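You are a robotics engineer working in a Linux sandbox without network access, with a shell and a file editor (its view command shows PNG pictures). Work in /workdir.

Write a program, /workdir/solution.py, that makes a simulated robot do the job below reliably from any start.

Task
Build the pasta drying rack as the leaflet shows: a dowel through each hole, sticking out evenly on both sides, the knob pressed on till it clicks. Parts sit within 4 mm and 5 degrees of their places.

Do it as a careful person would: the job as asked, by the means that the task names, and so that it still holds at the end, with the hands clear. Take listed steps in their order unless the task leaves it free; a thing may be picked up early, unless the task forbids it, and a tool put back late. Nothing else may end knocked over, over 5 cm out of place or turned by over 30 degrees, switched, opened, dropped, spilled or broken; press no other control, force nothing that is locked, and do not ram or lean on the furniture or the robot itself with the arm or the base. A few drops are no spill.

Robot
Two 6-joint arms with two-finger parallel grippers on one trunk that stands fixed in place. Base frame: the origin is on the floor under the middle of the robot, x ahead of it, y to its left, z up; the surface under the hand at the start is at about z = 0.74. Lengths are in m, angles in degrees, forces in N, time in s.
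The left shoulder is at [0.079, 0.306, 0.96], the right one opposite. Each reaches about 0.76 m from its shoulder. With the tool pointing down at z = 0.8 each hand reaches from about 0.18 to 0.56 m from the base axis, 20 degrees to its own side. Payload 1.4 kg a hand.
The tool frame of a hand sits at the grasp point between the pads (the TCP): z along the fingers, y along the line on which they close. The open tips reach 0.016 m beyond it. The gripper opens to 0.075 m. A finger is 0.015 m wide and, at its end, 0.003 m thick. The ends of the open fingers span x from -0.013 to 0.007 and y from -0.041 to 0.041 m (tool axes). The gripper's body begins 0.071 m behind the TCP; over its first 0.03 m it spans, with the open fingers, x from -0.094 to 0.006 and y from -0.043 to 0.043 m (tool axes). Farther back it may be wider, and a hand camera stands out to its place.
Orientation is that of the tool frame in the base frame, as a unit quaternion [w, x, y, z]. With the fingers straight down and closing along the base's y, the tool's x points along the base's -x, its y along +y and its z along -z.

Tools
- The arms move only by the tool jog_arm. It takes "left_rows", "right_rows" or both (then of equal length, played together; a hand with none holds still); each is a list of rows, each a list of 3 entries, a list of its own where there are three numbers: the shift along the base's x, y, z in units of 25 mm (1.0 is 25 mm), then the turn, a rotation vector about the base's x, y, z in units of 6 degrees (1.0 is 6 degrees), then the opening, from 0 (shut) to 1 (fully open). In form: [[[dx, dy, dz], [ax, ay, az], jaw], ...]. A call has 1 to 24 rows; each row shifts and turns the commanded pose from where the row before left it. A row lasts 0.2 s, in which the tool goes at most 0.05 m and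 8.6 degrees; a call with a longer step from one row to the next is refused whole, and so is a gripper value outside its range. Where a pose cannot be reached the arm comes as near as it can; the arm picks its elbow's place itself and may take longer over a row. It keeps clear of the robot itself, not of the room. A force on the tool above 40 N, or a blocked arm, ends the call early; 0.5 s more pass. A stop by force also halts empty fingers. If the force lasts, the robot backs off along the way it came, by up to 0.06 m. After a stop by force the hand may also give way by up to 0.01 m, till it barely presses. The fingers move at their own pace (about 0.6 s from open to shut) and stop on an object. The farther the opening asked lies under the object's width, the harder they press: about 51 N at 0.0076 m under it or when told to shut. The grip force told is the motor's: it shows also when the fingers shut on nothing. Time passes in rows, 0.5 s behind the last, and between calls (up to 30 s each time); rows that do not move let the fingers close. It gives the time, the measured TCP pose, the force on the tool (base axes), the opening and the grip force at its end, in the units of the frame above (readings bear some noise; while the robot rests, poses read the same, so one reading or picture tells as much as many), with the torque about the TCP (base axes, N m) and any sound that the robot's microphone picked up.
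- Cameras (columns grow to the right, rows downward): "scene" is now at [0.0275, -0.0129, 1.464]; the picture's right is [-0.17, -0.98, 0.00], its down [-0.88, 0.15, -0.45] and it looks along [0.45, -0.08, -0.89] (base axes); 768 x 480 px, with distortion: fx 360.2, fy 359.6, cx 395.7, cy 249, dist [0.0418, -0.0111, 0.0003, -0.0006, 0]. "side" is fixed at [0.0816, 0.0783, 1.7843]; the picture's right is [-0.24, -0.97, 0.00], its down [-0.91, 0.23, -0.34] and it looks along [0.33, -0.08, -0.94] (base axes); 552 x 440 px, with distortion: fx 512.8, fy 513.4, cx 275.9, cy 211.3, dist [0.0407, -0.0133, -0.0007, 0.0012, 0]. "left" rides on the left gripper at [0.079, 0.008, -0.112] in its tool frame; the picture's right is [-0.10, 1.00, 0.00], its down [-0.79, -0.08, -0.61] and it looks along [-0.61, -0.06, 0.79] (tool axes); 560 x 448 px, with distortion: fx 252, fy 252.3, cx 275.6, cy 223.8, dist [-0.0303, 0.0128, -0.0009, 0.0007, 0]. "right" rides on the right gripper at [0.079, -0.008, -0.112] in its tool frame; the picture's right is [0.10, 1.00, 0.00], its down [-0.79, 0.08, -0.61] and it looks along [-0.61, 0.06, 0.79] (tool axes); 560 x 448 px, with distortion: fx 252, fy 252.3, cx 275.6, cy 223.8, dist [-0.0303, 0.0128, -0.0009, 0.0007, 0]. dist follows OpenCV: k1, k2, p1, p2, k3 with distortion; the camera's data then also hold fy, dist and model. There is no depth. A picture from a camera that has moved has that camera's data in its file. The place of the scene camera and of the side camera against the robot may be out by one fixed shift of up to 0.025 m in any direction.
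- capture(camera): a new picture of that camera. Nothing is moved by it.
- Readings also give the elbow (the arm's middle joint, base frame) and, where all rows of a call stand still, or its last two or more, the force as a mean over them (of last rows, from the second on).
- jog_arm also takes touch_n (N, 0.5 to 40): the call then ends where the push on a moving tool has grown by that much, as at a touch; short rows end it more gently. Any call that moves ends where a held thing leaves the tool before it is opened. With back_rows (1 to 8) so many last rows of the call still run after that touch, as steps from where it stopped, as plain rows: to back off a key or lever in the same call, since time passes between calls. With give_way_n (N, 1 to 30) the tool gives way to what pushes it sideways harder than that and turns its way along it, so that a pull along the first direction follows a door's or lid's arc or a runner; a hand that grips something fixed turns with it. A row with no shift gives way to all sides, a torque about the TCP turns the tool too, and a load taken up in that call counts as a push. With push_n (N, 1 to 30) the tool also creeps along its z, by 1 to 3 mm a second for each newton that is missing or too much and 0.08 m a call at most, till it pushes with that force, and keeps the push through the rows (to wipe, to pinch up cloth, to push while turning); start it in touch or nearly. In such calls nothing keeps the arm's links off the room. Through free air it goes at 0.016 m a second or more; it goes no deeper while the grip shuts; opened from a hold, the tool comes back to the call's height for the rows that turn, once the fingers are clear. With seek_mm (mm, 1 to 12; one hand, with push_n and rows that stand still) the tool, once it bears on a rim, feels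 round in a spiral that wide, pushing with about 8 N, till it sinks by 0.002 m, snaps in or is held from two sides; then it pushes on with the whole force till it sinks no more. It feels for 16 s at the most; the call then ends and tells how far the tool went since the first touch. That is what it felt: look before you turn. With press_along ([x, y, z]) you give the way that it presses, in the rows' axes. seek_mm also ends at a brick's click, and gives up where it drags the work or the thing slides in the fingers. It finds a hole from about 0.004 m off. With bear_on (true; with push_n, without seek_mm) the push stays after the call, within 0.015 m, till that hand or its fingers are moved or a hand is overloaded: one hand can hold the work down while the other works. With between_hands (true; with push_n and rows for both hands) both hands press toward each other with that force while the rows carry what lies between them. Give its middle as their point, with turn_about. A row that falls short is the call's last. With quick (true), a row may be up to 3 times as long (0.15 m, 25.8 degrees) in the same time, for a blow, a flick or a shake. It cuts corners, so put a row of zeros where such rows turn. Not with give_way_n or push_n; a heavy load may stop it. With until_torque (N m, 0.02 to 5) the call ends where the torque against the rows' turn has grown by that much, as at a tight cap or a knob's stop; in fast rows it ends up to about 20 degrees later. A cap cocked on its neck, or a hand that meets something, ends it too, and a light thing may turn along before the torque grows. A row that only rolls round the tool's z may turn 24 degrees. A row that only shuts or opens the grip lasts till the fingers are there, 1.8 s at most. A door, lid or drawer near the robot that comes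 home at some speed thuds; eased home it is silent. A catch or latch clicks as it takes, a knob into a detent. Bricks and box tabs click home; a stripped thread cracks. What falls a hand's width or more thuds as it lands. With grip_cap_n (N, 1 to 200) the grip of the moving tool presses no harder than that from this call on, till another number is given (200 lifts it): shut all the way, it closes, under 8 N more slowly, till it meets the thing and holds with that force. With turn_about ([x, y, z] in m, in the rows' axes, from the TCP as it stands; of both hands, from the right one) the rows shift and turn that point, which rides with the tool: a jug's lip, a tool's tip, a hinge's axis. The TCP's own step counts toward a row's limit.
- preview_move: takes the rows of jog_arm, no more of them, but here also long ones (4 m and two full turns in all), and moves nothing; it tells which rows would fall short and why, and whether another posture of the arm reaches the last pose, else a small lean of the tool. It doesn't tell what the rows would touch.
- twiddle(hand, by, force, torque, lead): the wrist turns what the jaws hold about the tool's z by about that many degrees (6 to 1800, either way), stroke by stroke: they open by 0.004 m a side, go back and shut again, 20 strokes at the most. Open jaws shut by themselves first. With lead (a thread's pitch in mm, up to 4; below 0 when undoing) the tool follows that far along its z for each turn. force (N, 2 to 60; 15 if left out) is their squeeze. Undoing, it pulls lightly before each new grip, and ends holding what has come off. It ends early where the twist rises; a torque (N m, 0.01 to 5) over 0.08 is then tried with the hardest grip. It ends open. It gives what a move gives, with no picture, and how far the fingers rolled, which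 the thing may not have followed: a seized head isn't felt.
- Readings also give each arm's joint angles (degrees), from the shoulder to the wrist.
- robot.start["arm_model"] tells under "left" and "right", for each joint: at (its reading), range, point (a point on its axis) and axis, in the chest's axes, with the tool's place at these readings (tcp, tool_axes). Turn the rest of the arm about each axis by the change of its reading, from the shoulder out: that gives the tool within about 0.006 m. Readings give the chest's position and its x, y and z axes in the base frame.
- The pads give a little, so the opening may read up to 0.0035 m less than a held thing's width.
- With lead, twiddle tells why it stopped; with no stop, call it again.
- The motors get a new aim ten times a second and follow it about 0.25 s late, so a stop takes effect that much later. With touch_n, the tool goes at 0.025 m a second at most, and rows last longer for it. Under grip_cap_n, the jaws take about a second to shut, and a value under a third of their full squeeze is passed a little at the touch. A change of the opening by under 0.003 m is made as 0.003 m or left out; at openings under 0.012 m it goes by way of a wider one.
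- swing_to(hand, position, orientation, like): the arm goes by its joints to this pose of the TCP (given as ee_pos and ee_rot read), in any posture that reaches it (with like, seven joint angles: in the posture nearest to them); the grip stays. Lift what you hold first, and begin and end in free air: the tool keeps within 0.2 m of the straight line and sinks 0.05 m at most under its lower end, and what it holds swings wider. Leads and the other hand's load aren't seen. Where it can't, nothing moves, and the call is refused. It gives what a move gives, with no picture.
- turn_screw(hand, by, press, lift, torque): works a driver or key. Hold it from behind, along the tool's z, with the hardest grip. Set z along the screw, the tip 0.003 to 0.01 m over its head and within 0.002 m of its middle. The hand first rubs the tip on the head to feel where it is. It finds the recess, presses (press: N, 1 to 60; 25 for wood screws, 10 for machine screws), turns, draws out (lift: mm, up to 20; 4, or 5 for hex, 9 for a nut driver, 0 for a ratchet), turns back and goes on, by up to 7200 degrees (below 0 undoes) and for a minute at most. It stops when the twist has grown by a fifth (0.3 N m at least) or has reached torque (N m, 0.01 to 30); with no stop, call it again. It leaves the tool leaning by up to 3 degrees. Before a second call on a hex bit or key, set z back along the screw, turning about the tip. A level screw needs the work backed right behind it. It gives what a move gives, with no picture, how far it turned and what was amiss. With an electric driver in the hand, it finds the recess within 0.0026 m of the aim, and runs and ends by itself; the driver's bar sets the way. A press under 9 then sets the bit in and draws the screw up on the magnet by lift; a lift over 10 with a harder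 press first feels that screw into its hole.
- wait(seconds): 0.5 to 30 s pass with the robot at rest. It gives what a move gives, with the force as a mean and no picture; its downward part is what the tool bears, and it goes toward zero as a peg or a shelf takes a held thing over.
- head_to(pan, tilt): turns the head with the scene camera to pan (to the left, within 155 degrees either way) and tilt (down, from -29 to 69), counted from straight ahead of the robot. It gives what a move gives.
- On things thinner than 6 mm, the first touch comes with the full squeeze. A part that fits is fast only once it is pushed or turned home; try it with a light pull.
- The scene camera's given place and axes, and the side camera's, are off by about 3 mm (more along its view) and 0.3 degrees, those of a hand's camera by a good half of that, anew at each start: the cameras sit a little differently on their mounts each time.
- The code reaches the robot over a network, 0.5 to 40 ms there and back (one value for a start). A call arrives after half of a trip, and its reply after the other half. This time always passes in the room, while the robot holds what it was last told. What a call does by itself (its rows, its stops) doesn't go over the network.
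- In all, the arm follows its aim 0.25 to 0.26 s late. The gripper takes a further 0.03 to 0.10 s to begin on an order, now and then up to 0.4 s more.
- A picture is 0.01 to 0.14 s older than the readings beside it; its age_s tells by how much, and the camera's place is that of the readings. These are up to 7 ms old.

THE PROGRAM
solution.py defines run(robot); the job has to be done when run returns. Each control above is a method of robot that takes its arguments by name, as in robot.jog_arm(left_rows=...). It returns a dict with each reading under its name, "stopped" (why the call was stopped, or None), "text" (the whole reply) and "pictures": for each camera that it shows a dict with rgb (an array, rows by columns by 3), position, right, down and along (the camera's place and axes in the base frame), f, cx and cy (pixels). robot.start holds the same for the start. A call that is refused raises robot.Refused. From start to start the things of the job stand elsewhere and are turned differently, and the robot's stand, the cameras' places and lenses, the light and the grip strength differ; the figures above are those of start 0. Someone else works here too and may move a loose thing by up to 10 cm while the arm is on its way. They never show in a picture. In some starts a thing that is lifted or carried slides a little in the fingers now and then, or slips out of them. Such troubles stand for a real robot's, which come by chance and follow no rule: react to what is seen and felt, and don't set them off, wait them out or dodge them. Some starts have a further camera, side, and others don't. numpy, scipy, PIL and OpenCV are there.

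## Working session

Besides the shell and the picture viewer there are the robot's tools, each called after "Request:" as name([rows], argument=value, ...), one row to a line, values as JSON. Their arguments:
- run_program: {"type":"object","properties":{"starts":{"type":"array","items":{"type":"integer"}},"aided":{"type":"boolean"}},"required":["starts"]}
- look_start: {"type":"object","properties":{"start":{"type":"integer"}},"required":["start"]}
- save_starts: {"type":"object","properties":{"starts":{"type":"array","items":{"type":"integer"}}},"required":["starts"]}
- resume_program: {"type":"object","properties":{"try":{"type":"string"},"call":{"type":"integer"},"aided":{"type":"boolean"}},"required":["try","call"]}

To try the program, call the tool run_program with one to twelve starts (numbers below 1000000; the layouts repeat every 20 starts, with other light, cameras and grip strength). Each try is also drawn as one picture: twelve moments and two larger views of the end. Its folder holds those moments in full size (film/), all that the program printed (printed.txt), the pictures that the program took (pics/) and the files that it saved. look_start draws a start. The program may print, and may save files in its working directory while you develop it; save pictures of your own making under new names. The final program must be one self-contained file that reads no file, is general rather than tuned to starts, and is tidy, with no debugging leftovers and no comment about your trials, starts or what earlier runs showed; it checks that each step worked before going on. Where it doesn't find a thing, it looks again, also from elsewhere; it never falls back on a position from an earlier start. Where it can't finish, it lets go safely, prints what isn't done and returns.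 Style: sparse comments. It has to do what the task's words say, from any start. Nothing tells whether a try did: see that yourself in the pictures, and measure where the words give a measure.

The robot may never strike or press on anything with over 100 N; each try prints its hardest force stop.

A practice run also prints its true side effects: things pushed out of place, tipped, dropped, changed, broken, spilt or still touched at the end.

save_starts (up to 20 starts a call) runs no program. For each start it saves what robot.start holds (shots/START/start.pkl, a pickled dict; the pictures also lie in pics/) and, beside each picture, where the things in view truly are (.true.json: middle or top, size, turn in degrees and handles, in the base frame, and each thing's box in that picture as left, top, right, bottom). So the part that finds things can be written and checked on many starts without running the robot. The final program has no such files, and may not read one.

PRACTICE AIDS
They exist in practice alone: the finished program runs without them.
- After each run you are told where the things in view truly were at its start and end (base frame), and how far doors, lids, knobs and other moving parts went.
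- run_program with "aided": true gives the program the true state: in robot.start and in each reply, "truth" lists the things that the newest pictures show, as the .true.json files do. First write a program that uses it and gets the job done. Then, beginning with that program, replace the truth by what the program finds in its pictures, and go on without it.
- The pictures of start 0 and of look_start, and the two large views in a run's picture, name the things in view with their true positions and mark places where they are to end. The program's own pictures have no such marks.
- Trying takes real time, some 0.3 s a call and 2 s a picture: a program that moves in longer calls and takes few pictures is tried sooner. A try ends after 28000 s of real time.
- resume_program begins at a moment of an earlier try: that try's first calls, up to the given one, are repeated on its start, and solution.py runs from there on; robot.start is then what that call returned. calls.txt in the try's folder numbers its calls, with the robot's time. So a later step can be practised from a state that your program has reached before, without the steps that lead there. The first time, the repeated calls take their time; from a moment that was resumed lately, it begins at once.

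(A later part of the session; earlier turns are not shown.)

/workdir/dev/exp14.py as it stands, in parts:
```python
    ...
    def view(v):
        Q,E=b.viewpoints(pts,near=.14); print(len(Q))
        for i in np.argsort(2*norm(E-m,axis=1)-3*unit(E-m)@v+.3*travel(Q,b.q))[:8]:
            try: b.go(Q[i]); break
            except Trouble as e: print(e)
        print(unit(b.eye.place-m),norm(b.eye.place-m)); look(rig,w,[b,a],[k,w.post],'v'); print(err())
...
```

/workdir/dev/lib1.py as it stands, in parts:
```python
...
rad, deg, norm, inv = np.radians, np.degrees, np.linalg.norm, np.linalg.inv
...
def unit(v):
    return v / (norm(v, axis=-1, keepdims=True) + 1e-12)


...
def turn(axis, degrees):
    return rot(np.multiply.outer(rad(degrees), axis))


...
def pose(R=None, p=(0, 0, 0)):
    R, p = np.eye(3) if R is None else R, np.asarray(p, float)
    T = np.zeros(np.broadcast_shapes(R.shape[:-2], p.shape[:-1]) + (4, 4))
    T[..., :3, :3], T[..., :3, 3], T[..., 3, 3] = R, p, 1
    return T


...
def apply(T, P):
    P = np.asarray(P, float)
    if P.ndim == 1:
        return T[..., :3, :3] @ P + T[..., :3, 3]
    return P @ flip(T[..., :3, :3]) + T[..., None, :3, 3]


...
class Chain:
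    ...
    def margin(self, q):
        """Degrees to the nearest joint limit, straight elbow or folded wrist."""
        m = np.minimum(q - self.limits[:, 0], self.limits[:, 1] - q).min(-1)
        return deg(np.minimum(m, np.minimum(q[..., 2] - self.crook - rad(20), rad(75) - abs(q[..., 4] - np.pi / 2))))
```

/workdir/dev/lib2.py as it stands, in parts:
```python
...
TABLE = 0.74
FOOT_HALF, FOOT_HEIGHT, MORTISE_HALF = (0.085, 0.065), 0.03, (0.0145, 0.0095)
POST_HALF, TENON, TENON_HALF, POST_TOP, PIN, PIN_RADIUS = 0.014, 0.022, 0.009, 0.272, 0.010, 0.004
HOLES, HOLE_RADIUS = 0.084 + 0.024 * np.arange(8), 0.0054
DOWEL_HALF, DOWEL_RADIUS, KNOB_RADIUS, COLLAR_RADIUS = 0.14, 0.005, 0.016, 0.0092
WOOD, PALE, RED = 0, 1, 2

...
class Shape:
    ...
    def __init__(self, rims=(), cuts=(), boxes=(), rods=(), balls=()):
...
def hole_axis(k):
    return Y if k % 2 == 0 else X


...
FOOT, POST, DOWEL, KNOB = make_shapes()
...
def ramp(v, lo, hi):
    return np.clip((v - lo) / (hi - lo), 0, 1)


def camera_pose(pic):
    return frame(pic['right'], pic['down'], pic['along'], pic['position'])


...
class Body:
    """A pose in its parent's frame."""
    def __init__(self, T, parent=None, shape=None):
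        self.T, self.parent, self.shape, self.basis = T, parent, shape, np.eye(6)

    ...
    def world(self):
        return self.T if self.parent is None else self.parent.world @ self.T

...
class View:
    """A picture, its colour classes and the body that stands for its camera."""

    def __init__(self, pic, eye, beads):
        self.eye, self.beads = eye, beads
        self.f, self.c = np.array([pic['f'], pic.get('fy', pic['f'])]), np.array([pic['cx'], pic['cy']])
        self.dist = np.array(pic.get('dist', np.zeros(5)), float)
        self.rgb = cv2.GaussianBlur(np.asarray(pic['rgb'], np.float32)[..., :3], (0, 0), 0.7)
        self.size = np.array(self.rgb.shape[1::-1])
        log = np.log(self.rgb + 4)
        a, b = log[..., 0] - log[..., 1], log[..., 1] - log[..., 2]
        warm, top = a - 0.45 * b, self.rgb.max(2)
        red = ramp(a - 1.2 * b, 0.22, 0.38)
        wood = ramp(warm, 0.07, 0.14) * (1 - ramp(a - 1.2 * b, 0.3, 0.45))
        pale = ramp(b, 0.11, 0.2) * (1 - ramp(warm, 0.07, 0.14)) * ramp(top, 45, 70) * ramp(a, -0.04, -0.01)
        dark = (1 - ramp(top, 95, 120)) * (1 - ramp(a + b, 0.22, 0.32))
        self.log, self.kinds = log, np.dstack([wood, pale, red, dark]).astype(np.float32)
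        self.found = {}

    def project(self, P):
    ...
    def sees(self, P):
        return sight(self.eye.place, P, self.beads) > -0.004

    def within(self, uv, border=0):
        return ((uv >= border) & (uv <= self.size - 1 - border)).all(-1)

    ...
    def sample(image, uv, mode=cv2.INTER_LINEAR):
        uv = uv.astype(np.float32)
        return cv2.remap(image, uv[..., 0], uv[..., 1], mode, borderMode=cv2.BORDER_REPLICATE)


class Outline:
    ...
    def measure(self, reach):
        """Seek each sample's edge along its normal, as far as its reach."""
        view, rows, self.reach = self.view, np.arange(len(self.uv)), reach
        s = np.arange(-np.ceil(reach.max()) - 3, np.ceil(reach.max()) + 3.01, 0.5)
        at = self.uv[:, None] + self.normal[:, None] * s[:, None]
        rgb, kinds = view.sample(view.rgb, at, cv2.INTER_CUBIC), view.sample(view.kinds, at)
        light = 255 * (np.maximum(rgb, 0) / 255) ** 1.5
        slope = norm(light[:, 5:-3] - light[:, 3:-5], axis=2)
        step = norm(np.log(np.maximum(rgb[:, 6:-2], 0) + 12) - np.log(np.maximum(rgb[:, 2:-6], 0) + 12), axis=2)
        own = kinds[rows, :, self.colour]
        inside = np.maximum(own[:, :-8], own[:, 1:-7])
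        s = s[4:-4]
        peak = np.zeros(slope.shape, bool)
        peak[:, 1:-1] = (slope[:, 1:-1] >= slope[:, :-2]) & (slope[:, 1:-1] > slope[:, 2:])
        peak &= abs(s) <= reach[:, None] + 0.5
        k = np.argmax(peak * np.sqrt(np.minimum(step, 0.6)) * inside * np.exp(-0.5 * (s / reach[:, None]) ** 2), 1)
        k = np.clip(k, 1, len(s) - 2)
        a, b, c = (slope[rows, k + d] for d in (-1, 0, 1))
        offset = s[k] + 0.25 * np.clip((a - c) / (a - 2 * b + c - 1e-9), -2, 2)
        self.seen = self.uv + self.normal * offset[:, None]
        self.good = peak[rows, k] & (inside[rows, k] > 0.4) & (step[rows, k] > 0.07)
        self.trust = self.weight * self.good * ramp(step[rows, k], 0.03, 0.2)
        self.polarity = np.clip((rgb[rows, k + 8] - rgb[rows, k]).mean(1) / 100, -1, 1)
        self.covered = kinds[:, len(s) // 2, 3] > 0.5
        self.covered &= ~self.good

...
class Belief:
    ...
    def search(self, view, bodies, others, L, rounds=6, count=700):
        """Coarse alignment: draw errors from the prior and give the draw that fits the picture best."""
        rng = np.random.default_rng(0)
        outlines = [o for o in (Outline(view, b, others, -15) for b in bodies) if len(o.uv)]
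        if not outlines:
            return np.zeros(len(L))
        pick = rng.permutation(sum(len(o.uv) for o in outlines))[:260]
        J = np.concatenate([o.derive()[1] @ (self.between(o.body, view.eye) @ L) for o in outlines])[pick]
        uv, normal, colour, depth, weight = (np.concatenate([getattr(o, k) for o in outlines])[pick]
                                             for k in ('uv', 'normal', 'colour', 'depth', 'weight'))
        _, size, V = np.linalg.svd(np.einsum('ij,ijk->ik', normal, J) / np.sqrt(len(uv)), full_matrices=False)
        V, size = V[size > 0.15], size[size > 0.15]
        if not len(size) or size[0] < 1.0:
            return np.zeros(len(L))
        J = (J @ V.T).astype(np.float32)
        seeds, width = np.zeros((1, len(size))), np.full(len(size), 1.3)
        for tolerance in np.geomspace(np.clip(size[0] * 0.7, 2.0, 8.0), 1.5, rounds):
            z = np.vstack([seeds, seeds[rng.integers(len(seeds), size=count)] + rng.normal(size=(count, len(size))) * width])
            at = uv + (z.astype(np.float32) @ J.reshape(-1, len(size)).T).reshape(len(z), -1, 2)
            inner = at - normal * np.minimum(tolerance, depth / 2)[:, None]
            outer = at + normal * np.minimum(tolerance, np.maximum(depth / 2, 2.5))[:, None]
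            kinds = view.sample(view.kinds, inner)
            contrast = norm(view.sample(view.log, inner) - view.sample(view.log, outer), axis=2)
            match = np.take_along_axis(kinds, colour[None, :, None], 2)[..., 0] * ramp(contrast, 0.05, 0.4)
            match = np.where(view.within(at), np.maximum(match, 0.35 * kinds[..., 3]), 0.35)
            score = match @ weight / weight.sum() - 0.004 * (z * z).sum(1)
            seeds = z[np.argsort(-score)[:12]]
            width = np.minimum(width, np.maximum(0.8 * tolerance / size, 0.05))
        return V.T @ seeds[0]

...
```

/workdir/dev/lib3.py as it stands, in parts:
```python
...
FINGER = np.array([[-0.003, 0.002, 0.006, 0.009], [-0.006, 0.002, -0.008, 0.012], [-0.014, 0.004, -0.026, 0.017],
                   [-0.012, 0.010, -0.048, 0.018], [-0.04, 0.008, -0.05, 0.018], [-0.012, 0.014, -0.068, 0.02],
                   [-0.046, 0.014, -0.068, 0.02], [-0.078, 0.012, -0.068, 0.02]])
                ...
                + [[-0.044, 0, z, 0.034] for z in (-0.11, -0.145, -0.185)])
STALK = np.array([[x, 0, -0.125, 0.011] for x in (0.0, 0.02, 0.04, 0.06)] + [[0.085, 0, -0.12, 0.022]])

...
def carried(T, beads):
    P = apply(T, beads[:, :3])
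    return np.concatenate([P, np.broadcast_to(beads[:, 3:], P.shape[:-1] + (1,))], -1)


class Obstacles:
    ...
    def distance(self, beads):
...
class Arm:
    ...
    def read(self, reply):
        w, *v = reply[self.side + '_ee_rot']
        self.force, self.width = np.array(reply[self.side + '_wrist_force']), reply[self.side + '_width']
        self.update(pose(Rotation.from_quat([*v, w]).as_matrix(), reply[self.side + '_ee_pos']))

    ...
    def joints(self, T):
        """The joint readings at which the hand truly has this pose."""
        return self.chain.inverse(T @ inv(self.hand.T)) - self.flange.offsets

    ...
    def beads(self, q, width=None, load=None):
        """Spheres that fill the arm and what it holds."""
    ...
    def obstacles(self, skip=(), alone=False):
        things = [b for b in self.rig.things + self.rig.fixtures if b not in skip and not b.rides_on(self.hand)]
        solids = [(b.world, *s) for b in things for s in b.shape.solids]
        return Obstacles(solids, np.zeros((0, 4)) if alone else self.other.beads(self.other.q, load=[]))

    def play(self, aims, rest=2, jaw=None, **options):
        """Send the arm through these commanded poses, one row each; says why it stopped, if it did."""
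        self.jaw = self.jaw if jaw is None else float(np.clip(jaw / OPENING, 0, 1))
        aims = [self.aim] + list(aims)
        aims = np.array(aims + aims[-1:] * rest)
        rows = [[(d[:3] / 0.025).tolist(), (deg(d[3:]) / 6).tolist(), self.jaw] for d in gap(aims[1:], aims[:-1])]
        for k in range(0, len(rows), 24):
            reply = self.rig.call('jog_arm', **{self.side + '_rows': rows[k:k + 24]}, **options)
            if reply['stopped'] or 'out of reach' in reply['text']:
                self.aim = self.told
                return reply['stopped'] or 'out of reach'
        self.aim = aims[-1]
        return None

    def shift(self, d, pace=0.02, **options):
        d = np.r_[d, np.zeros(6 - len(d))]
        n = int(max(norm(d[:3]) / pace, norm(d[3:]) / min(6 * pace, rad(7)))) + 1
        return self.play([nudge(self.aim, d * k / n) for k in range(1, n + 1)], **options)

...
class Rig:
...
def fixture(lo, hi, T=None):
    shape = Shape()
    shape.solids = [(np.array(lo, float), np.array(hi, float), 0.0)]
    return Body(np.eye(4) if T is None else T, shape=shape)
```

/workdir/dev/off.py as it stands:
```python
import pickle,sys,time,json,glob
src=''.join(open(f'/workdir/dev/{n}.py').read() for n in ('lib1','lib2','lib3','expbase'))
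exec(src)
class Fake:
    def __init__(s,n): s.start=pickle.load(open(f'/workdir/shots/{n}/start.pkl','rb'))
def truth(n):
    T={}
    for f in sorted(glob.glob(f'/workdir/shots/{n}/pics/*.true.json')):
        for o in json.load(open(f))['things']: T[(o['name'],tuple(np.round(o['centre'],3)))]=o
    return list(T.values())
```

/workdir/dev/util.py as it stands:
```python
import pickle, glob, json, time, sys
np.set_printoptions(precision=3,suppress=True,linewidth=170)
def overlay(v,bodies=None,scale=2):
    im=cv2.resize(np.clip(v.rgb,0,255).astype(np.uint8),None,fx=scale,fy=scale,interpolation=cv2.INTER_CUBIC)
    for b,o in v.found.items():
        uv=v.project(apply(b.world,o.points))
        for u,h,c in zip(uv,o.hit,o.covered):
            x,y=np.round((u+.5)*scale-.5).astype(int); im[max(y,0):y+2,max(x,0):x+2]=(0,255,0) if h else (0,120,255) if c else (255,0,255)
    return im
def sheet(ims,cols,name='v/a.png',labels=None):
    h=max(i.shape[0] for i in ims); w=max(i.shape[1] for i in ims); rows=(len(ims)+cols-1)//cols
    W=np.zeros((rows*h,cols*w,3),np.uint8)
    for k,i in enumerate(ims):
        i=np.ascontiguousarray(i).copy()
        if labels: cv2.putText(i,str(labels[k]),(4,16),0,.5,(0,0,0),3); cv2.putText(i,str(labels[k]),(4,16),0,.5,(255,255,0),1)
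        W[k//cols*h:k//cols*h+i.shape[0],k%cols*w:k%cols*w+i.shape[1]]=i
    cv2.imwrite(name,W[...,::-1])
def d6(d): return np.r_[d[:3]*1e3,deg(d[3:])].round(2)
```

View /workdir/v/a.png

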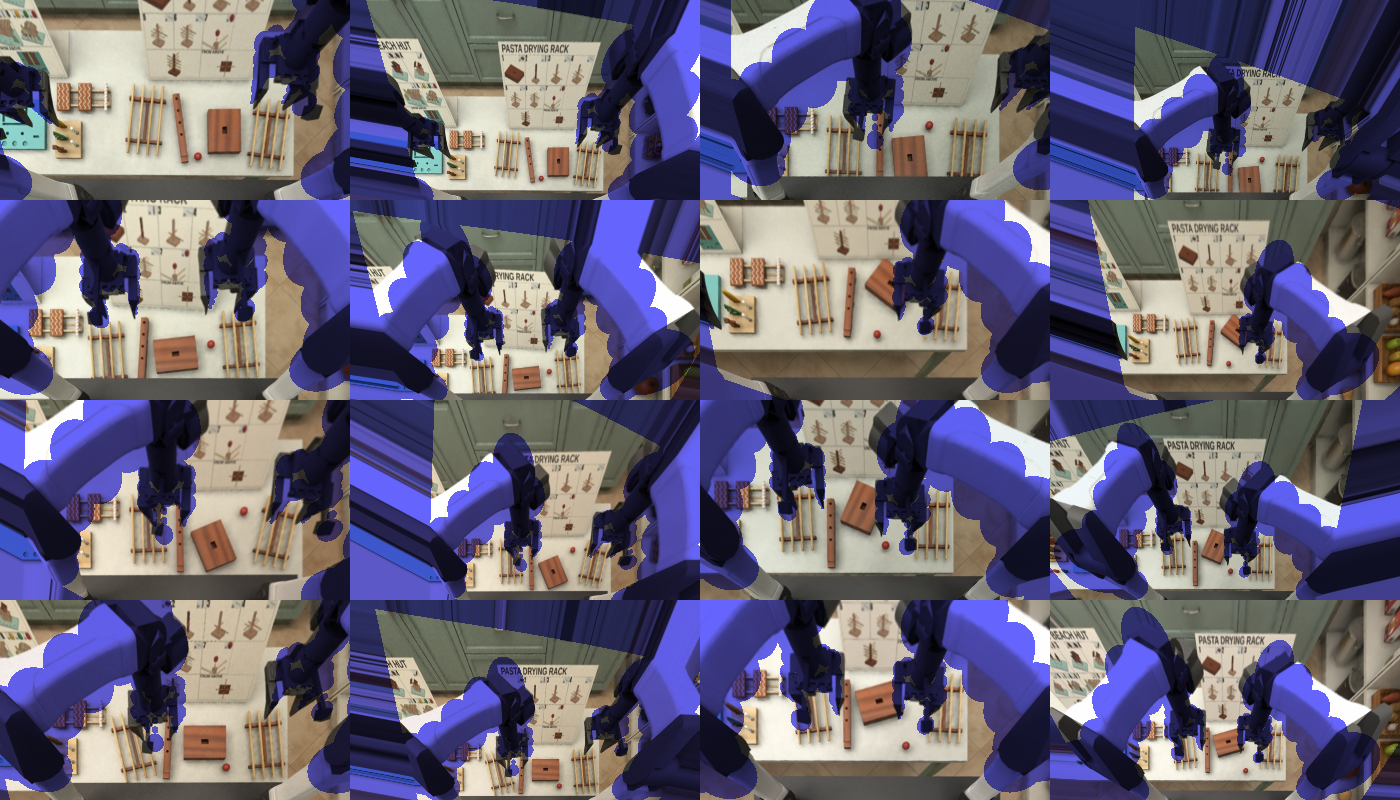

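```bash
cd /workdir; cat > dev/lib2b.py <<'E'


# ---------------------------------------------------------------- finding parts on the table

CELL = 0.002
GRID = np.stack(np.meshgrid(np.arange(400) * CELL + 0.1, np.arange(700) * CELL - 0.7, indexing='ij'), -1)
LYING = np.array([[0, 0, 1], [0, -1, 0], [1, 0, 0.0]])
LEAFLET_TOP, LEAFLET_LEAN = 1.005, 29


def top_view(view, z):
    """The colour classes as seen from above at this height, and where they are known."""
    P = np.dstack([GRID, np.full(GRID.shape[:2], z)])
    uv, coarse = view.project(P), P[2::4, 2::4]
    free = np.kron(view.sees(coarse.reshape(-1, 3)).reshape(coarse.shape[:2]), np.ones((4, 4), bool))
    known = free & view.within(uv) & ((P - view.eye.place) @ view.eye.world[:3, 2] > 0.05)
    return view.sample(view.kinds, uv), known.astype(np.float32)


def outside(P, half, yaw):
    d = abs(P @ turn(Z, yaw)[:2, :2]) - half
    return norm(np.maximum(d, 0), axis=-1) + np.minimum(d.max(-1), 0)


def matches(inner, outer, known, half, border, yaws, count):
    """The best places (score, xy, yaw) for a rectangle of one class with a border of another."""
    n = int((norm(half) + border[1]) / CELL) + 1
    P = np.stack(np.meshgrid(*[np.arange(-n, n + 1) * CELL] * 2, indexing='ij'), -1)
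    best, angle = np.zeros(known.shape, np.float32), np.zeros(known.shape)
    for yaw in yaws:
        d, score = outside(P, half, yaw), 1.0
        for image, kernel in ((inner, ramp(-d, -CELL / 2, CELL / 2)), (outer, (d > border[0]) & (d < border[1]))):
            kernel = (kernel / kernel.sum()).astype(np.float32)
            share, seen = (cv2.filter2D(m, -1, kernel, borderType=cv2.BORDER_CONSTANT) for m in (image * known, known))
            score = score * share / (0.8 * seen + 0.2)
        angle[score > best], best = yaw, np.maximum(score, best)
    found = []
    for _ in range(count):
        k = np.unravel_index(best.argmax(), best.shape)
        found.append((float(best[k]), GRID[k], angle[k]))
        best[outside(GRID - GRID[k], np.multiply(half, 1.6), angle[k]) < 0.006] = 0
    return found


def guesses(view, shape, count):
    """Likely poses of parts of this shape that lie loose; each guess lists the ways in which it may lie."""
    z, colour, half, border, step = {FOOT: (0.762, WOOD, FOOT_HALF, (0.014, 0.028), 5),
                                     POST: (0.758, WOOD, (0.136, POST_HALF), (0.008, 0.022), 2.5),
                                     DOWEL: (0.757, PALE, (DOWEL_HALF, 0.004), (0.004, 0.012), 1.25),
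                                     KNOB: (0.756, RED, (0.011, 0.011), (0.01, 0.02), 180)}[shape]
    kinds, known = top_view(view, z)
    for score, xy, yaw in matches(kinds[..., colour], kinds[..., LIGHT], known * (1 - kinds[..., DARK]), half, border,
                                  np.arange(0, 180, step), count):
        if shape is POST:
            ways = [pose(turn(Z, yaw + end) @ LYING @ turn(Z, roll), [*xy, TABLE + POST_HALF]) @ shift(-0.136 * Z)
                    for end in (0, 180) for roll in (0, 90)]
        else:
            ways = [pose(turn(Z, yaw), [*xy, TABLE if shape is FOOT else z])]
        if score > 0.15:
            yield score, ways


def find_leaflet(view):
    """The pose of the leaflet's foot line, from its upper edge."""
    kinds, known = top_view(view, LEAFLET_TOP)
    known *= abs(GRID[..., 1]) < 0.5
    paper = 1 - (1 - kinds[..., LIGHT]) * (1 - kinds[..., PALE])
    score, xy, yaw = matches(paper, 1 - paper, known, (0.05, 0.21), (0.0, 0.02), np.arange(-6, 6.1), 1)[0]
    run = (LEAFLET_TOP - TABLE) * np.tan(rad(LEAFLET_LEAN))
    return score, pose(turn(Z, yaw), [*xy, TABLE]) @ shift((0.05 - run) * X)
E
python3 - <<'E'
s=open('/workdir/dev/lib2.py').read()
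s=s.replace("WOOD, PALE, RED = 0, 1, 2","WOOD, PALE, RED, DARK, LIGHT = range(5)")
s=s.replace("""        self.log, self.kinds = log, np.dstack([wood, pale, red, dark]).astype(np.float32)""","""        light = ramp(top, 90, 120) * (1 - ramp(abs(a) + abs(b), 0.2, 0.32)) * ramp(a, -0.1, -0.06)
        self.log, self.kinds = log, np.dstack([wood, pale, red, dark, light]).astype(np.float32)""")
s=s.replace("""        uv = uv.astype(np.float32)
        return cv2.remap(image, uv[..., 0], uv[..., 1], mode, borderMode=cv2.BORDER_REPLICATE)""","""        return cv2.remap(image, uv.astype(np.float32), None, mode, borderMode=cv2.BORDER_REPLICATE)""")
s=s.replace("kinds[:, len(s) // 2, 3]","kinds[:, len(s) // 2, DARK]").replace("0.35 * kinds[..., 3]","0.35 * kinds[..., DARK]")
open('/workdir/dev/lib2.py','w').write(s)
E
sed -i "s/('lib1','lib2','lib3','expbase')/('lib1','lib2','lib2b','lib3','expbase')/" dev/off.py
cat > dev/an15.py <<'E'
exec(open('/workdir/dev/off.py').read()); exec(open('/workdir/dev/util.py').read())
names={FOOT:'rack foot',POST:'rack post',DOWEL:'long dowel',KNOB:'red knob'}
ims=[]
for n in map(int,sys.argv[1:]):
    r=Fake(n); rig=Rig(r); pic=r.start['pictures']['scene']; tr=truth(n); t0=time.time()
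    v=View(pic,Body(camera_pose(pic)),np.vstack([a.beads(a.q,load=[]) for a in rig.arms])); out=[]
    for sh,c in ((FOOT,3),(POST,3),(KNOB,3),(DOWEL,11)):
        C=np.array([o['centre'] for o in tr if o['name']==names[sh]]); s=names[sh][-5:]+':'
        for sc,ways in guesses(v,sh,c):
            p=apply(ways[0],[0,0,.141]) if sh is POST else ways[0][:3,3]
            e=norm((C-p)[:,:2],axis=1).min()*1e3; s+=' %.2f%s'%(sc,'(%d)'%e if e<35 else 'X')
        out.append(s)
    sc,T=find_leaflet(v); lf=[o for o in tr if o['name']=='leaflet']
    print(n,*out,'leaf %.2f'%sc,(T[:2,3]-lf[0]['centre'][:2]) if lf else T[:2,3],'%.1fs'%(time.time()-t0))
    ims.append(cv2.resize(np.clip(v.kinds[...,:3]@np.array([[150,75,0],[255,255,0],[255,0,0]])+v.kinds[...,3:]@np.array([[0,0,120],[130,160,160]]),0,255).astype(np.uint8),None,fx=.5,fy=.5))
sheet(ims,4)
E
python3 dev/an15.py $(seq 0 19)
```

```text
0  foot: 1.00(11) 0.49X 0.27X  post: 0.98(13) 0.49X 0.49X  knob: 0.98(12) 0.47X 0.44X dowel: 0.89(15) 0.87(15) 0.85(15) 0.82(8) 0.80(8) 0.80X 0.79(10) 0.75X 0.73X 0.68(15) 0.61(8) leaf 0.49 [0.083 0.199] 10.1s
1  foot: 0.91(14) 0.23X 0.20X  post: 0.68(12) 0.45X 0.44X  knob: 0.96(12) 0.36X 0.32X dowel: 0.88(6) 0.86(6) 0.85(15) 0.73(17) 0.71(18) 0.62(17) 0.57(9) 0.54(7) 0.47X 0.45X 0.39X leaf 0.52 [-0.553  0.11 ] 9.7s
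2  foot: 0.88(14) 0.21X 0.18X  post: 0.69(15) 0.46X 0.43X  knob: 0.97(16) 0.42X 0.33X dowel: 0.83(11) 0.77(19) 0.76(11) 0.69X 0.67(20) 0.60X 0.50X 0.49(22) 0.48X 0.46X 0.42X leaf 0.50 [-0.5    0.314] 9.7s
3  foot: 0.93(18) 0.31X 0.24X  post: 0.88(9) 0.49X 0.48X  knob: 0.98(9) 0.29X 0.18X dowel: 0.88(12) 0.82(12) 0.80(8) 0.79(7) 0.79(12) 0.77(8) 0.53X 0.52(12) 0.50X 0.49X 0.49X leaf 0.45 [-0.544 -0.116] 9.6s
4  foot: 0.91(5) 0.30X 0.28X  post: 0.87(4) 0.49X 0.48X  knob: 0.96(8) dowel: 0.81(7) 0.74(9) 0.73(5) 0.73(11) 0.70(23) 0.69X 0.69X 0.63X 0.61X 0.60X 0.60X leaf 0.50 [-0.498 -0.009] 9.6s
5  foot: 0.92(10) 0.21X 0.19X  post: 0.76(8) 0.50X 0.46X  knob: 0.91(13) 0.41X 0.26X dowel: 0.81(4) 0.80(17) 0.77(16) 0.76(16) 0.75(6) 0.61(31) 0.54(16) 0.51(22) 0.50X 0.48(24) 0.42X leaf 0.52 [-0.502  0.081] 9.5s
6  foot: 0.90(1) 0.25X 0.15X  post: 0.76(8) 0.44X 0.42X  knob: 0.98(7) 0.35X 0.31X dowel: 0.81(5) 0.72X 0.67X 0.63X 0.63(2) 0.63(12) 0.59X 0.59X 0.57X 0.53(20) 0.48(15) leaf 0.47 [-0.539  0.123] 9.3s
7  foot: 0.95(2) 0.43X 0.23X  post: 0.91(9) 0.48X 0.48X  knob: 0.97(7) 0.36X 0.26X dowel: 0.83(9) 0.83X 0.80(11) 0.77(2) 0.70X 0.70X 0.54(12) 0.54X 0.49X 0.49X 0.42X leaf 0.44 [-0.494  0.262] 9.0s
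8  foot: 0.96(5) 0.25X 0.22X  post: 0.86(3) 0.48X 0.47X  knob: 0.90(5) 0.36X 0.26X dowel: 0.83(2) 0.76(9) 0.75(9) 0.74(2) 0.73X 0.71(23) 0.70X 0.56(6) 0.52X 0.50X 0.46X leaf 0.44 [-0.592 -0.131] 8.8s
9  foot: 0.78(5) 0.53X 0.28X  post: 0.99(6) 0.52X 0.49X  knob: 0.97(5) 0.23X dowel: 0.88(7) 0.83(7) 0.83(7) 0.78(4) 0.75(2) 0.61(7) 0.46X 0.45X 0.44X 0.44X 0.41X leaf 0.45 [0.087 0.058] 8.7s
10  foot: 0.99(16) 0.49X 0.23X  post: 0.95(12) 0.48X 0.48X  knob: 0.96(15) 0.35X 0.24X dowel: 0.88(14) 0.87(17) 0.84(16) 0.82(15) 0.82(15) 0.80(17) 0.74(13) 0.59(17) 0.54X 0.51X 0.51X leaf 0.55 [ 0.635 -0.11 ] 8.5s
11  foot: 0.98(13) 0.27X 0.17X  post: 0.86(16) 0.48X 0.46X  knob: 0.96(12) 0.28X 0.16X dowel: 0.85(11) 0.64(13) 0.64(13) 0.64(10) 0.58(10) 0.44X 0.43(17) 0.41X 0.41X 0.39(4) 0.39(23) leaf 0.51 [0.089 0.122] 8.6s
12  foot: 0.85(5) 0.26X 0.23X  post: 0.97(10) 0.48X 0.41X  knob: 0.99(9) dowel: 0.85(9) 0.82(10) 0.79(8) 0.69(5) 0.69X 0.61X 0.56(7) 0.53X 0.53(18) 0.51X 0.49(8) leaf 0.57 [-0.089 -0.002] 8.6s
13  foot: 0.89(12) 0.27X 0.23X  post: 0.84(19) 0.49X 0.47X  knob: 0.92(11) 0.37X 0.36X dowel: 0.88(16) 0.86(9) 0.84(9) 0.81(9) 0.76X 0.76(13) 0.74X 0.61(8) 0.56(16) 0.54X 0.50X leaf 0.51 [-0.114  0.005] 8.8s
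14  foot: 0.96(8) 0.45X 0.22X  post: 0.81X 0.52X 0.49X  knob: 0.98(11) 0.32X dowel: 0.86(6) 0.81(11) 0.78(11) 0.78(13) 0.77(7) 0.61X 0.58(11) 0.50X 0.48(10) 0.46(12) 0.40X leaf 0.48 [-0.511  0.213] 9.0s
15  foot: 0.95(14) 0.36X 0.23X  post: 0.94(10) 0.48X 0.47X  knob: 0.86(9) dowel: 0.88(8) 0.83(11) 0.77(8) 0.74X 0.67X 0.64(10) 0.63X 0.58(13) 0.58(13) 0.52(11) 0.49X leaf 0.53 [-0.605 -0.114] 10.2s
16  foot: 0.96(16) 0.24X 0.17X  post: 0.78(21) 0.48X 0.47X  knob: 0.97(19) 0.36X 0.36X dowel: 0.85(14) 0.78(15) 0.77(19) 0.74(23) 0.59X 0.53(23) 0.52(24) 0.48(16) 0.45(23) 0.43X 0.43X leaf 0.51 [-0.546  0.194] 10.5s
17  foot: 0.99(21) 0.52X 0.25X  post: 0.99(26) 0.52X 0.49X  knob: 0.97(20) 0.31X 0.18X dowel: 0.84(18) 0.80(22) 0.79(19) 0.79(20) 0.76(19) 0.69(22) 0.60X 0.57(19) 0.57(21) 0.49X 0.49X leaf 0.34 [ 0.075 -0.256] 10.3s
18  foot: 0.90(13) 0.31X 0.28X  post: 0.90(10) 0.47X 0.44X  knob: 0.99(9) dowel: 0.82(5) 0.80(6) 0.75(14) 0.50(14) 0.49X 0.46X 0.42(15) 0.40X 0.40(5) 0.40X 0.39X leaf 0.44 [-0.632  0.062] 10.5s
19  foot: 0.96(13) 0.35X 0.31X  post: 0.90(12) 0.49X 0.47X  knob: 0.98(15) 0.29X dowel: 0.87(13) 0.86(13) 0.83(11) 0.78(15) 0.77(13) 0.75(16) 0.58(11) 0.52X 0.52X 0.39X 0.39X leaf 0.43 [-0.112 -0.067] 10.5s
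```

View /workdir/v/a.png

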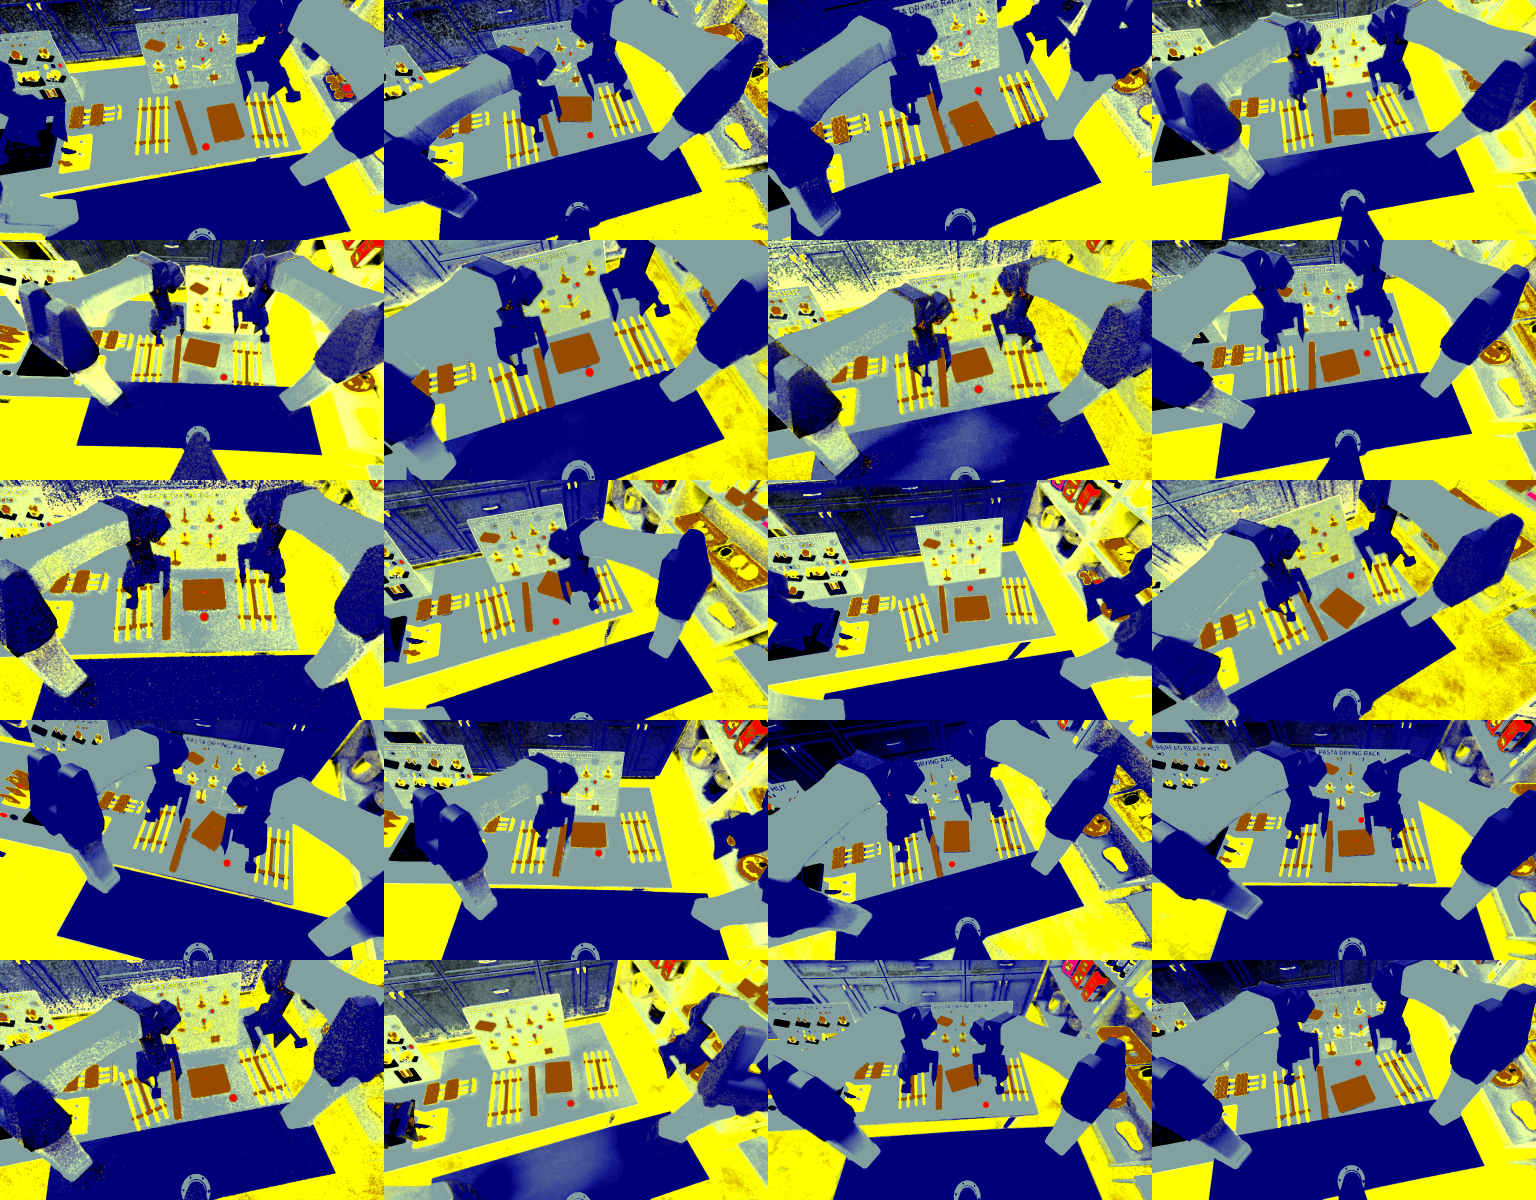

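```bash
cd /workdir; cat > dev/an16.py <<'E'
exec(open('/workdir/dev/off.py').read())
for n in range(20):
    r=Fake(n); s=''
    for cam in ('scene','left','right'):
        pic=r.start['pictures'][cam]; v=View(pic,Body(camera_pose(pic)),None)
        P=np.dstack([GRID,np.full(GRID.shape[:2],TABLE)])[50:250:3,150:550:3]; uv=v.project(P)
        L=v.sample(v.log,uv)[v.within(uv)]; ab=-np.diff(L); top=np.exp(L.max(1))
        ok=(top>110)&(abs(ab).sum(1)<.25)&(top<250)
        s+=' | %s %4d %s %3d'%(cam[0],ok.sum(),np.median(ab[ok],0).round(3) if ok.any() else '',np.median(top[ok]) if ok.any() else 0)
    print(n,s)
E
python3 dev/an16.py
```

```text
0  | s 6365 [0.01 0.08] 215 | l 3355 [0.04 0.11] 216 | r 4888 [0.01 0.08] 190
1  | s 5176 [-0.    0.08] 195 | l 4905 [0.   0.07] 187 | r 4668 [0.01 0.07] 215
2  | s 5428 [-0.01  0.09] 174 | l 4928 [-0.03  0.08] 170 | r 3056 [0.   0.11] 169
3  | s 3214 [0.04 0.11] 220 | l 4889 [0.   0.09] 208 | r 3198 [0.04 0.1 ] 220
4  | s 5055 [0.03 0.13] 211 | l 2392 [0.06 0.14] 223 | r 4560 [0.04 0.12] 226
5  | s 5603 [0.05 0.09] 208 | l 2746 [0.09 0.12] 226 | r 4532 [0.05 0.13] 197
6  | s 4791 [0.07 0.12] 219 | l 2539 [0.07 0.13] 225 | r 1829 [0.06 0.14] 219
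7  | s 5158 [0.01 0.1 ] 208 | l 3728 [0.02 0.09] 228 | r 1064 [0.06 0.1 ] 232
8  | s 5051 [0.04 0.12] 193 | l 2643 [0.01 0.1 ] 220 | r 3820 [0.03 0.11] 194
9  | s 4039 [0.03 0.1 ] 205 | l 2247 [0.03 0.08] 190 | r 3519 [0.01 0.08] 193
10  | s 5662 [0.  0.1] 219 | l 1226 [0.02 0.1 ] 207 | r 2210 [0.01 0.1 ] 220
11  | s 5386 [0.06 0.11] 207 | l 5076 [0.02 0.09] 203 | r 4940 [0.04 0.1 ] 201
12  | s 4291 [-0.    0.09] 186 | l 4152 [0.05 0.11] 205 | r 4390 [0.02 0.11] 200
13  | s 5621 [0.01 0.1 ] 193 | l 4708 [-0.03  0.09] 179 | r 2443 [0.01 0.1 ] 191
14  | s 5447 [-0.03  0.05] 182 | l 5720 [-0.01  0.07] 205 | r 5636 [-0.05  0.04] 196
15  | s 5143 [-0.    0.07] 189 | l 4904 [0.   0.08] 180 | r 4146 [0.01 0.08] 226
16  | s 5302 [0.05 0.12] 204 | l 4064 [0.03 0.11] 204 | r 2750 [0.03 0.12] 223
17  | s 3331 [0.05 0.12] 226 | l 2035 [0.04 0.1 ] 217 | r 1968 [0.02 0.11] 230
18  | s 3864 [0.02 0.07] 215 | l 4221 [0.03 0.08] 214 | r 4281 [0.04 0.08] 201
19  | s 5411 [-0.    0.09] 187 | l 5002 [-0.01  0.07] 190 | r 4344 [-0.    0.08] 188
```

```bash
cd /workdir; python3 - <<'E'
s=open('/workdir/dev/lib2.py').read()
s=s.replace("def __init__(self, pic, eye, beads):","def __init__(self, pic, eye, beads, gain=1.0):")
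s=s.replace("self.rgb = cv2.GaussianBlur(np.asarray(pic['rgb'], np.float32)[..., :3], (0, 0), 0.7)","self.rgb = cv2.GaussianBlur((np.asarray(pic['rgb'])[..., :3] * gain).astype(np.float32), (0, 0), 0.7)")
s=s.replace("light = ramp(top, 90, 120) * (1 - ramp(abs(a) + abs(b), 0.2, 0.32)) * ramp(a, -0.1, -0.06)","light = ramp(top, 90, 120) * (1 - ramp(abs(a - 0.03) + abs(b - 0.1), 0.1, 0.18))")
s=s.replace("pale = ramp(b, 0.11, 0.2)","pale = ramp(b, 0.12, 0.2)")
open('/workdir/dev/lib2.py','w').write(s)
s=open('/workdir/dev/lib2b.py').read()
s=s.replace("""def top_view(view, z):""","""def white_balance(pic):
    \"\"\"The gains that give the table top its usual colour.\"\"\"
    view = View(pic, Body(camera_pose(pic)), None)
    uv = view.project(np.dstack([GRID, np.full(GRID.shape[:2], TABLE)])[50:250:3, 150:550:3])
    rgb = view.sample(view.rgb, uv)[view.within(uv)]
    rgb = rgb[(rgb.max(1) > 110) & (rgb.max(1) < 250) & (rgb.max(1) < 1.33 * rgb.min(1))]
    if len(rgb) < 200:
        return 1.0
    gain = np.array([205, 201, 184]) / np.median(rgb, 0)
    return gain * np.clip(gain[1], 0.9, 1.15) / gain[1]


def top_view(view, z):""")
s=s.replace("""        d, score = outside(P, half, yaw), 1.0
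""","""        d, shares = outside(P, half, yaw), []
""").replace("""            score = score * share / (0.8 * seen + 0.2)
""","""            shares.append(share / (0.85 * seen + 0.15))
        score = shares[0] * shares[1] ** 2
""")
s=s.replace("""    for score, xy, yaw in matches(kinds[..., colour], kinds[..., LIGHT], known * (1 - kinds[..., DARK]), half, border,
                                  np.arange(0, 180, step), count):""","""    inner, known = kinds[..., colour] * (1 - kinds[..., LIGHT]), known * (1 - kinds[..., DARK])
    for score, xy, yaw in matches(inner, kinds[..., LIGHT], known, half, border, np.arange(0, 180, step), count):""")
s=s.replace("""    known *= abs(GRID[..., 1]) < 0.5
    paper = 1 - (1 - kinds[..., LIGHT]) * (1 - kinds[..., PALE])
""","""    known *= (abs(GRID[..., 1]) < 0.45) & (GRID[..., 0] > 0.5)
    paper = kinds[..., LIGHT] * view.sample(ramp(view.rgb.max(2), 125, 150), view.project(plane(LEAFLET_TOP)))
""")
s=s.replace("np.dstack([GRID, np.full(GRID.shape[:2], TABLE)])","plane(TABLE)").replace("np.dstack([GRID, np.full(GRID.shape[:2], z)])","plane(z)")
s=s.replace("def white_balance(pic):","def plane(z):\n    return np.dstack([GRID, np.full(GRID.shape[:2], z)])\n\n\ndef white_balance(pic):")
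s=s.replace("if score > 0.15","if score > 0.1")
open('/workdir/dev/lib2b.py','w').write(s)
s=open('/workdir/dev/an15.py').read()
s=s.replace("for a in rig.arms]))","for a in rig.arms]),white_balance(pic))").replace("(FOOT,3),(POST,3),(KNOB,3),(DOWEL,11)","(FOOT,2),(POST,2),(KNOB,2),(DOWEL,10)")
open('/workdir/dev/an15.py','w').write(s)
E
(python3 dev/an15.py 0 2 4 6 8 10 16 &  python3 dev/an15.py 9 12 13 14 17 18 19; wait)
```

```text
9  foot: 0.76(6) 0.51X  post: 0.99(8) 0.38X  knob: 0.97(5) 0.24X dowel: 0.79(8) 0.73(7) 0.72(7) 0.69(4) 0.63(5) 0.39(6) 0.28X 0.26X 0.26X 0.24X leaf 0.38 [0.673 0.034] 11.2s
12  foot: 0.82(6) 0.20X  post: 0.97(10) 0.35X  knob: 0.99(9) dowel: 0.75(10) 0.70(8) 0.65(10) 0.61(5) 0.59X 0.53X 0.45(7) 0.40(34) 0.37X 0.32(20) leaf 0.39 [-0.089 -0.   ] 10.5s
13  foot: 0.86(13) 0.20X  post: 0.84(20) 0.34X  knob: 0.90(11) 0.38X dowel: 0.79(17) 0.77(11) 0.73(9) 0.70(10) 0.67X 0.65(12) 0.62X 0.46(14) 0.39(6) 0.32X leaf 0.40 [-0.116  0.007] 10.2s
14  foot: 0.97(8) 0.42X  post: 0.80X 0.36X  knob: 0.98(11) 0.32X dowel: 0.76(6) 0.69(11) 0.69(11) 0.67(13) 0.66(7) 0.39(12) 0.39(11) 0.29X 0.29X 0.28X leaf 0.22 [-0.091 -0.11 ] 10.4s
17  foot: 0.99(20) 0.52X  post: 0.99(26) 0.39X  knob: 0.97(20) 0.35X dowel: 0.79(19) 0.76(21) 0.74(20) 0.73(19) 0.71(16) 0.67(21) 0.39(21) 0.39(20) 0.28X 0.27X leaf 0.39 [0.623 0.098] 10.2s
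18  foot: 0.88(15) 0.26X  post: 0.85(10) 0.32X  knob: 0.98(9) dowel: 0.71(2) 0.67(2) 0.66(14) 0.34(31) 0.34X 0.30X 0.29X 0.27X 0.26X 0.24X leaf 0.43 [-0.1    0.006] 9.8s
19  foot: 0.95(12) 0.32X  post: 0.87(12) 0.34X  knob: 0.99(15) 0.30X dowel: 0.77(8) 0.75(15) 0.72(11) 0.70(13) 0.69(15) 0.64(13) 0.37(11) 0.35X 0.30X 0.29X leaf 0.30 [-0.114 -0.067] 10.3s
0  foot: 0.99(11) 0.48X  post: 0.98(13) 0.37X  knob: 0.98(12) 0.45X dowel: 0.79(17) 0.76(15) 0.73(15) 0.69X 0.67(13) 0.67(8) 0.65(16) 0.64X 0.60X 0.47(15) leaf 0.39 [ 0.589 -0.086] 11.1s
2  foot: 0.85(13) 0.20X  post: 0.66(14) 0.31X  knob: 0.98(16) 0.45X dowel: 0.74(10) 0.66X 0.65(18) 0.64(17) 0.60(20) 0.50X 0.36X 0.33X 0.32X 0.32X leaf 0.17 [-0.116 -0.154] 10.8s
4  foot: 0.91(7) 0.30X  post: 0.84(4) 0.35X  knob: 0.97(8) dowel: 0.70(8) 0.68(8) 0.66(6) 0.65(23) 0.64(9) 0.62(5) 0.50X 0.32X 0.28X 0.27X leaf 0.30 [-0.096 -0.003] 10.5s
6  foot: 0.92(1) 0.21X  post: 0.74(8) 0.33X  knob: 0.98(7) 0.41X dowel: 0.77(5) 0.70(13) 0.68(1) 0.65(20) 0.60(12) 0.36(10) 0.34(18) 0.29X 0.27X 0.25X leaf 0.41 [-0.093  0.05 ] 10.8s
8  foot: 0.95(5) 0.20X  post: 0.86(3) 0.37X  knob: 0.90(5) 0.46X dowel: 0.73(3) 0.69(9) 0.66(7) 0.64(2) 0.63(23) 0.63X 0.60X 0.47(8) 0.39X 0.32(32) leaf 0.37 [-0.106  0.011] 10.4s
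10  foot: 0.99(14) 0.52X  post: 0.96(12) 0.33X  knob: 0.97(15) 0.29X dowel: 0.78(16) 0.75(17) 0.74(16) 0.70(15) 0.67(15) 0.67(17) 0.56(13) 0.36(17) 0.26X 0.26X leaf 0.41 [ 0.631 -0.11 ] 9.9s
16  foot: 0.94(18) 0.19X  post: 0.72(19) 0.35X  knob: 0.96(19) 0.43X dowel: 0.77(20) 0.77(24) 0.75(19) 0.69(13) 0.60(22) 0.44(14) 0.38(29) 0.38(22) 0.31X 0.27X leaf 0.36 [-0.114  0.033] 10.6s
```

```bash
cd /workdir; python3 - <<'E'
s=open('/workdir/dev/lib2b.py').read()
s=s.replace("share / (0.85 * seen + 0.15)","share / (seen + (0.5 if image is inner else 0.1) * (1 - seen))")
open('/workdir/dev/lib2b.py','w').write(s)
s=open('/workdir/dev/lib3.py').read()
s=s.replace("""    def play(self, aims""","""    def comfort(self, T, obstacles, width, load=()):
        \"\"\"Degrees or millimetres to spare at the worst pose of each sequence; the fingertips may go close.\"\"\"
        Q = self.joints(T)
        spare = np.minimum(self.chain.margin(Q).min(-1) - 4, 25.0)
        good = spare > 0
        if good.any():
            beads = self.beads(Q[good], width, load)
            beads[..., FINGERTIPS, 3] -= 0.008
            spare[good] = np.minimum(spare[good], 1000 * obstacles.distance(beads).min(-1))
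        return spare

    def play(self, aims""")
s=s.replace("STALK = np.array","FINGERTIPS = [0, 1, len(FINGER), len(FINGER) + 1]\nSTALK = np.array")
open('/workdir/dev/lib3.py','w').write(s)
E
cat > dev/an17.py <<'E'
exec(open('/workdir/dev/off.py').read())
rig=Rig(Fake(9)); front=float(sys.argv[1])
rig.fixtures.append(fixture([0,-.6,0],[.05,.6,.31],pose(turn(Y,29),[front,0,TABLE])))
def lead_frame(c,u): 
    y=unit(np.cross(-Z,u)); return pose(np.c_[u,y,np.cross(u,y)],c)
grid=[(t,s) for s in(0,180) for t in range(-40,41,10)]
G=np.array([shift([-.11,0,0])@pose(turn(Y,t)@turn(Z,s))@shift([.003,0,-.004]) for t,s in grid]); rolls=np.arange(-90,91,15)
S=shift(np.outer(np.linspace(-.17,0,5),X))
def best(x,y,k,az):
    u=turn(Z,az)@X; P=pose(turn(Z,az+(90 if k%2==0 else 0)),[x,y,.748]); post=Body(P,None,POST)
    rig.things=[post]+[Body(lead_frame(apply(P,HOLES[j]*Z),P[:3,:3]@hole_axis(j)),None,DOWEL) for j in range(max(0,k-4),k)]
    D=lead_frame(apply(P,HOLES[k]*Z),u); r=(-9,)
    tail=rig.arms[0].obstacles([post],True).distance(carried(D@S[0],DOWEL.beads))*1e3
    if tail<0: return (-1,)
    for a in rig.arms:
        c=a.comfort((D@pose(turn(X,rolls)))[None,:,None]@S[None,None]@G[:,None,None],a.obstacles(alone=True),.025)
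        i,j=np.unravel_index(c.argmax(),c.shape); r=max(r,(min(c.max(),tail+5),a.side[0],grid[i],rolls[j]))
    return r
for x in np.arange(.27,front-.11,.025):
    s='%.3f'%x
    for y in (-.15,-.05,.03):
        s+=' ||'
        for azs in ((45,-135),(-45,135)):
            s+=' |'
            for k in (0,1,7):
                r,az=max((best(x,y,k,az),az) for az in azs); s+=' %2d%s'%(r[0],(r[1].upper() if abs(az)>90 else r[1]) if len(r)>1 else ' ')
    print(s)
    if x>.5: break
for k in (0,7): print([best(.29,-.05,k,az) for az in (135,-135)],[best(.42,-.05,k,az) for az in (45,-45)])
E
python3 dev/an17.py 0.486 > v/m1.txt & time python3 dev/an17.py 0.62; wait; cat v/m1.txt
```

```text
0.270 || | 25L 25L 25L | 25R 25R 25R || | 25L 25L 25L | 25R 25R 25R || | 25L 25L 25L | 25R 25R 25R
0.295 || | 25L 25L 25L | 25R 25R 25R || | 25L 25L 25L | 25R 25R 25R || | 25L 25L 25L | 25R 25R 25R
0.320 || | 25L 25L 25L | 25R 25R 25R || | 25L 25L 25L | 25R 25R 25R || | 25L 25L 25L | 25R 25R 25R
0.345 || | 25L 25L 25L | 25R 25R 25R || | 25L 25L 25L | 25R 25R 25R || | 25L 25L 25L | 25R 25R 25R
0.370 || | 25L 25L 25L | 25R 25R 25R || | 25L 25L 25L | 25R 25R 25R || | 25L 25L 25r | 25R 25R 25R
0.395 || | 25L 25L 25L | 25R 25R 25R || | 25L 25L 25L | 25R 25R 25r || | 25L 25L 25r | 25R 25R 25R
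0.420 || | 25r 25r 25L | 25R 25R 25R || | 25L 25r 25r | 25R 25R 25r || | 25L 25r 25r | 25R 25R 25R
0.445 || | 25r 25r 25r | 25l 25l 25R || | 25r 25r 25r | 25l 25l 25r || | 25r 25r 25r | 25l 25l 25r
0.470 || | 25r 25r 25r | 25l 25l 25r || | 25r 25r 25r | 25l 25r 25r || | 25r 25r 25r | 25l 25r 25r
0.495 || | 25r 25r 25r | 25l 25l 25l || | 25r 25r 25r | 25r 25r 25r || | 25r 25r 25r | 25r 25r 25r
[(np.float64(25.0), 'r', (0, 0), np.int64(-30)), (np.float64(25.0), 'l', (-10, 0), np.int64(45))] [(np.float64(23.341111719608307), 'r', (20, 180), np.int64(30)), (np.float64(24.574689120054245), 'l', (10, 180), np.int64(-45))]
[(np.float64(25.0), 'r', (-20, 0), np.int64(-45)), (np.float64(25.0), 'l', (-10, 0), np.int64(30))] [(np.float64(25.0), 'r', (40, 180), np.int64(-15)), (np.float64(25.0), 'r', (-20, 0), np.int64(30))]
0.270 || | 25L 25L 25L | 25R 25R 25R || | 25L 25L 25L | 25R 25R 25R || | 25L 25L 25L | 25R 25R 25R
0.295 || | 19L 23L 25L | 19R 25R 25R || | 19L 25L 25L | 19R 25R 25R || | 19L 25L 25L | 19R 25R 25R
0.320 || | -1   9R 25L | -1   9R 25R || | -1   9L 25L | -1   9R 25R || | -1   9L 25L | -1   9R 25R
0.345 || | -1  -1  25L | -1  -1  25R || | -1  -1  25L | -1  -1  25R || | -1  -1  25L | -1  -1  25R
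0.370 || | -1  -1  25L | -1  -1  25R || | -1  -1  25L | -1  -1  25R || | -1  -1  25r | -1  -1  25R
[(np.float64(21.9498059911698), 'r', (0, 0), np.int64(-45)), (np.float64(24.30860884487629), 'l', (-10, 0), np.int64(45))] [(np.float64(23.341111719608307), 'r', (20, 180), np.int64(30)), (np.float64(24.574689120054245), 'l', (10, 180), np.int64(-45))]
[(np.float64(25.0), 'r', (-20, 0), np.int64(-45)), (np.float64(25.0), 'l', (-10, 0), np.int64(30))] [(np.float64(25.0), 'r', (40, 180), np.int64(-15)), (np.float64(25.0), 'r', (-20, 0), np.int64(30))]
real	0m3.503s
user	0m6.796s
sys	0m0.147s
```

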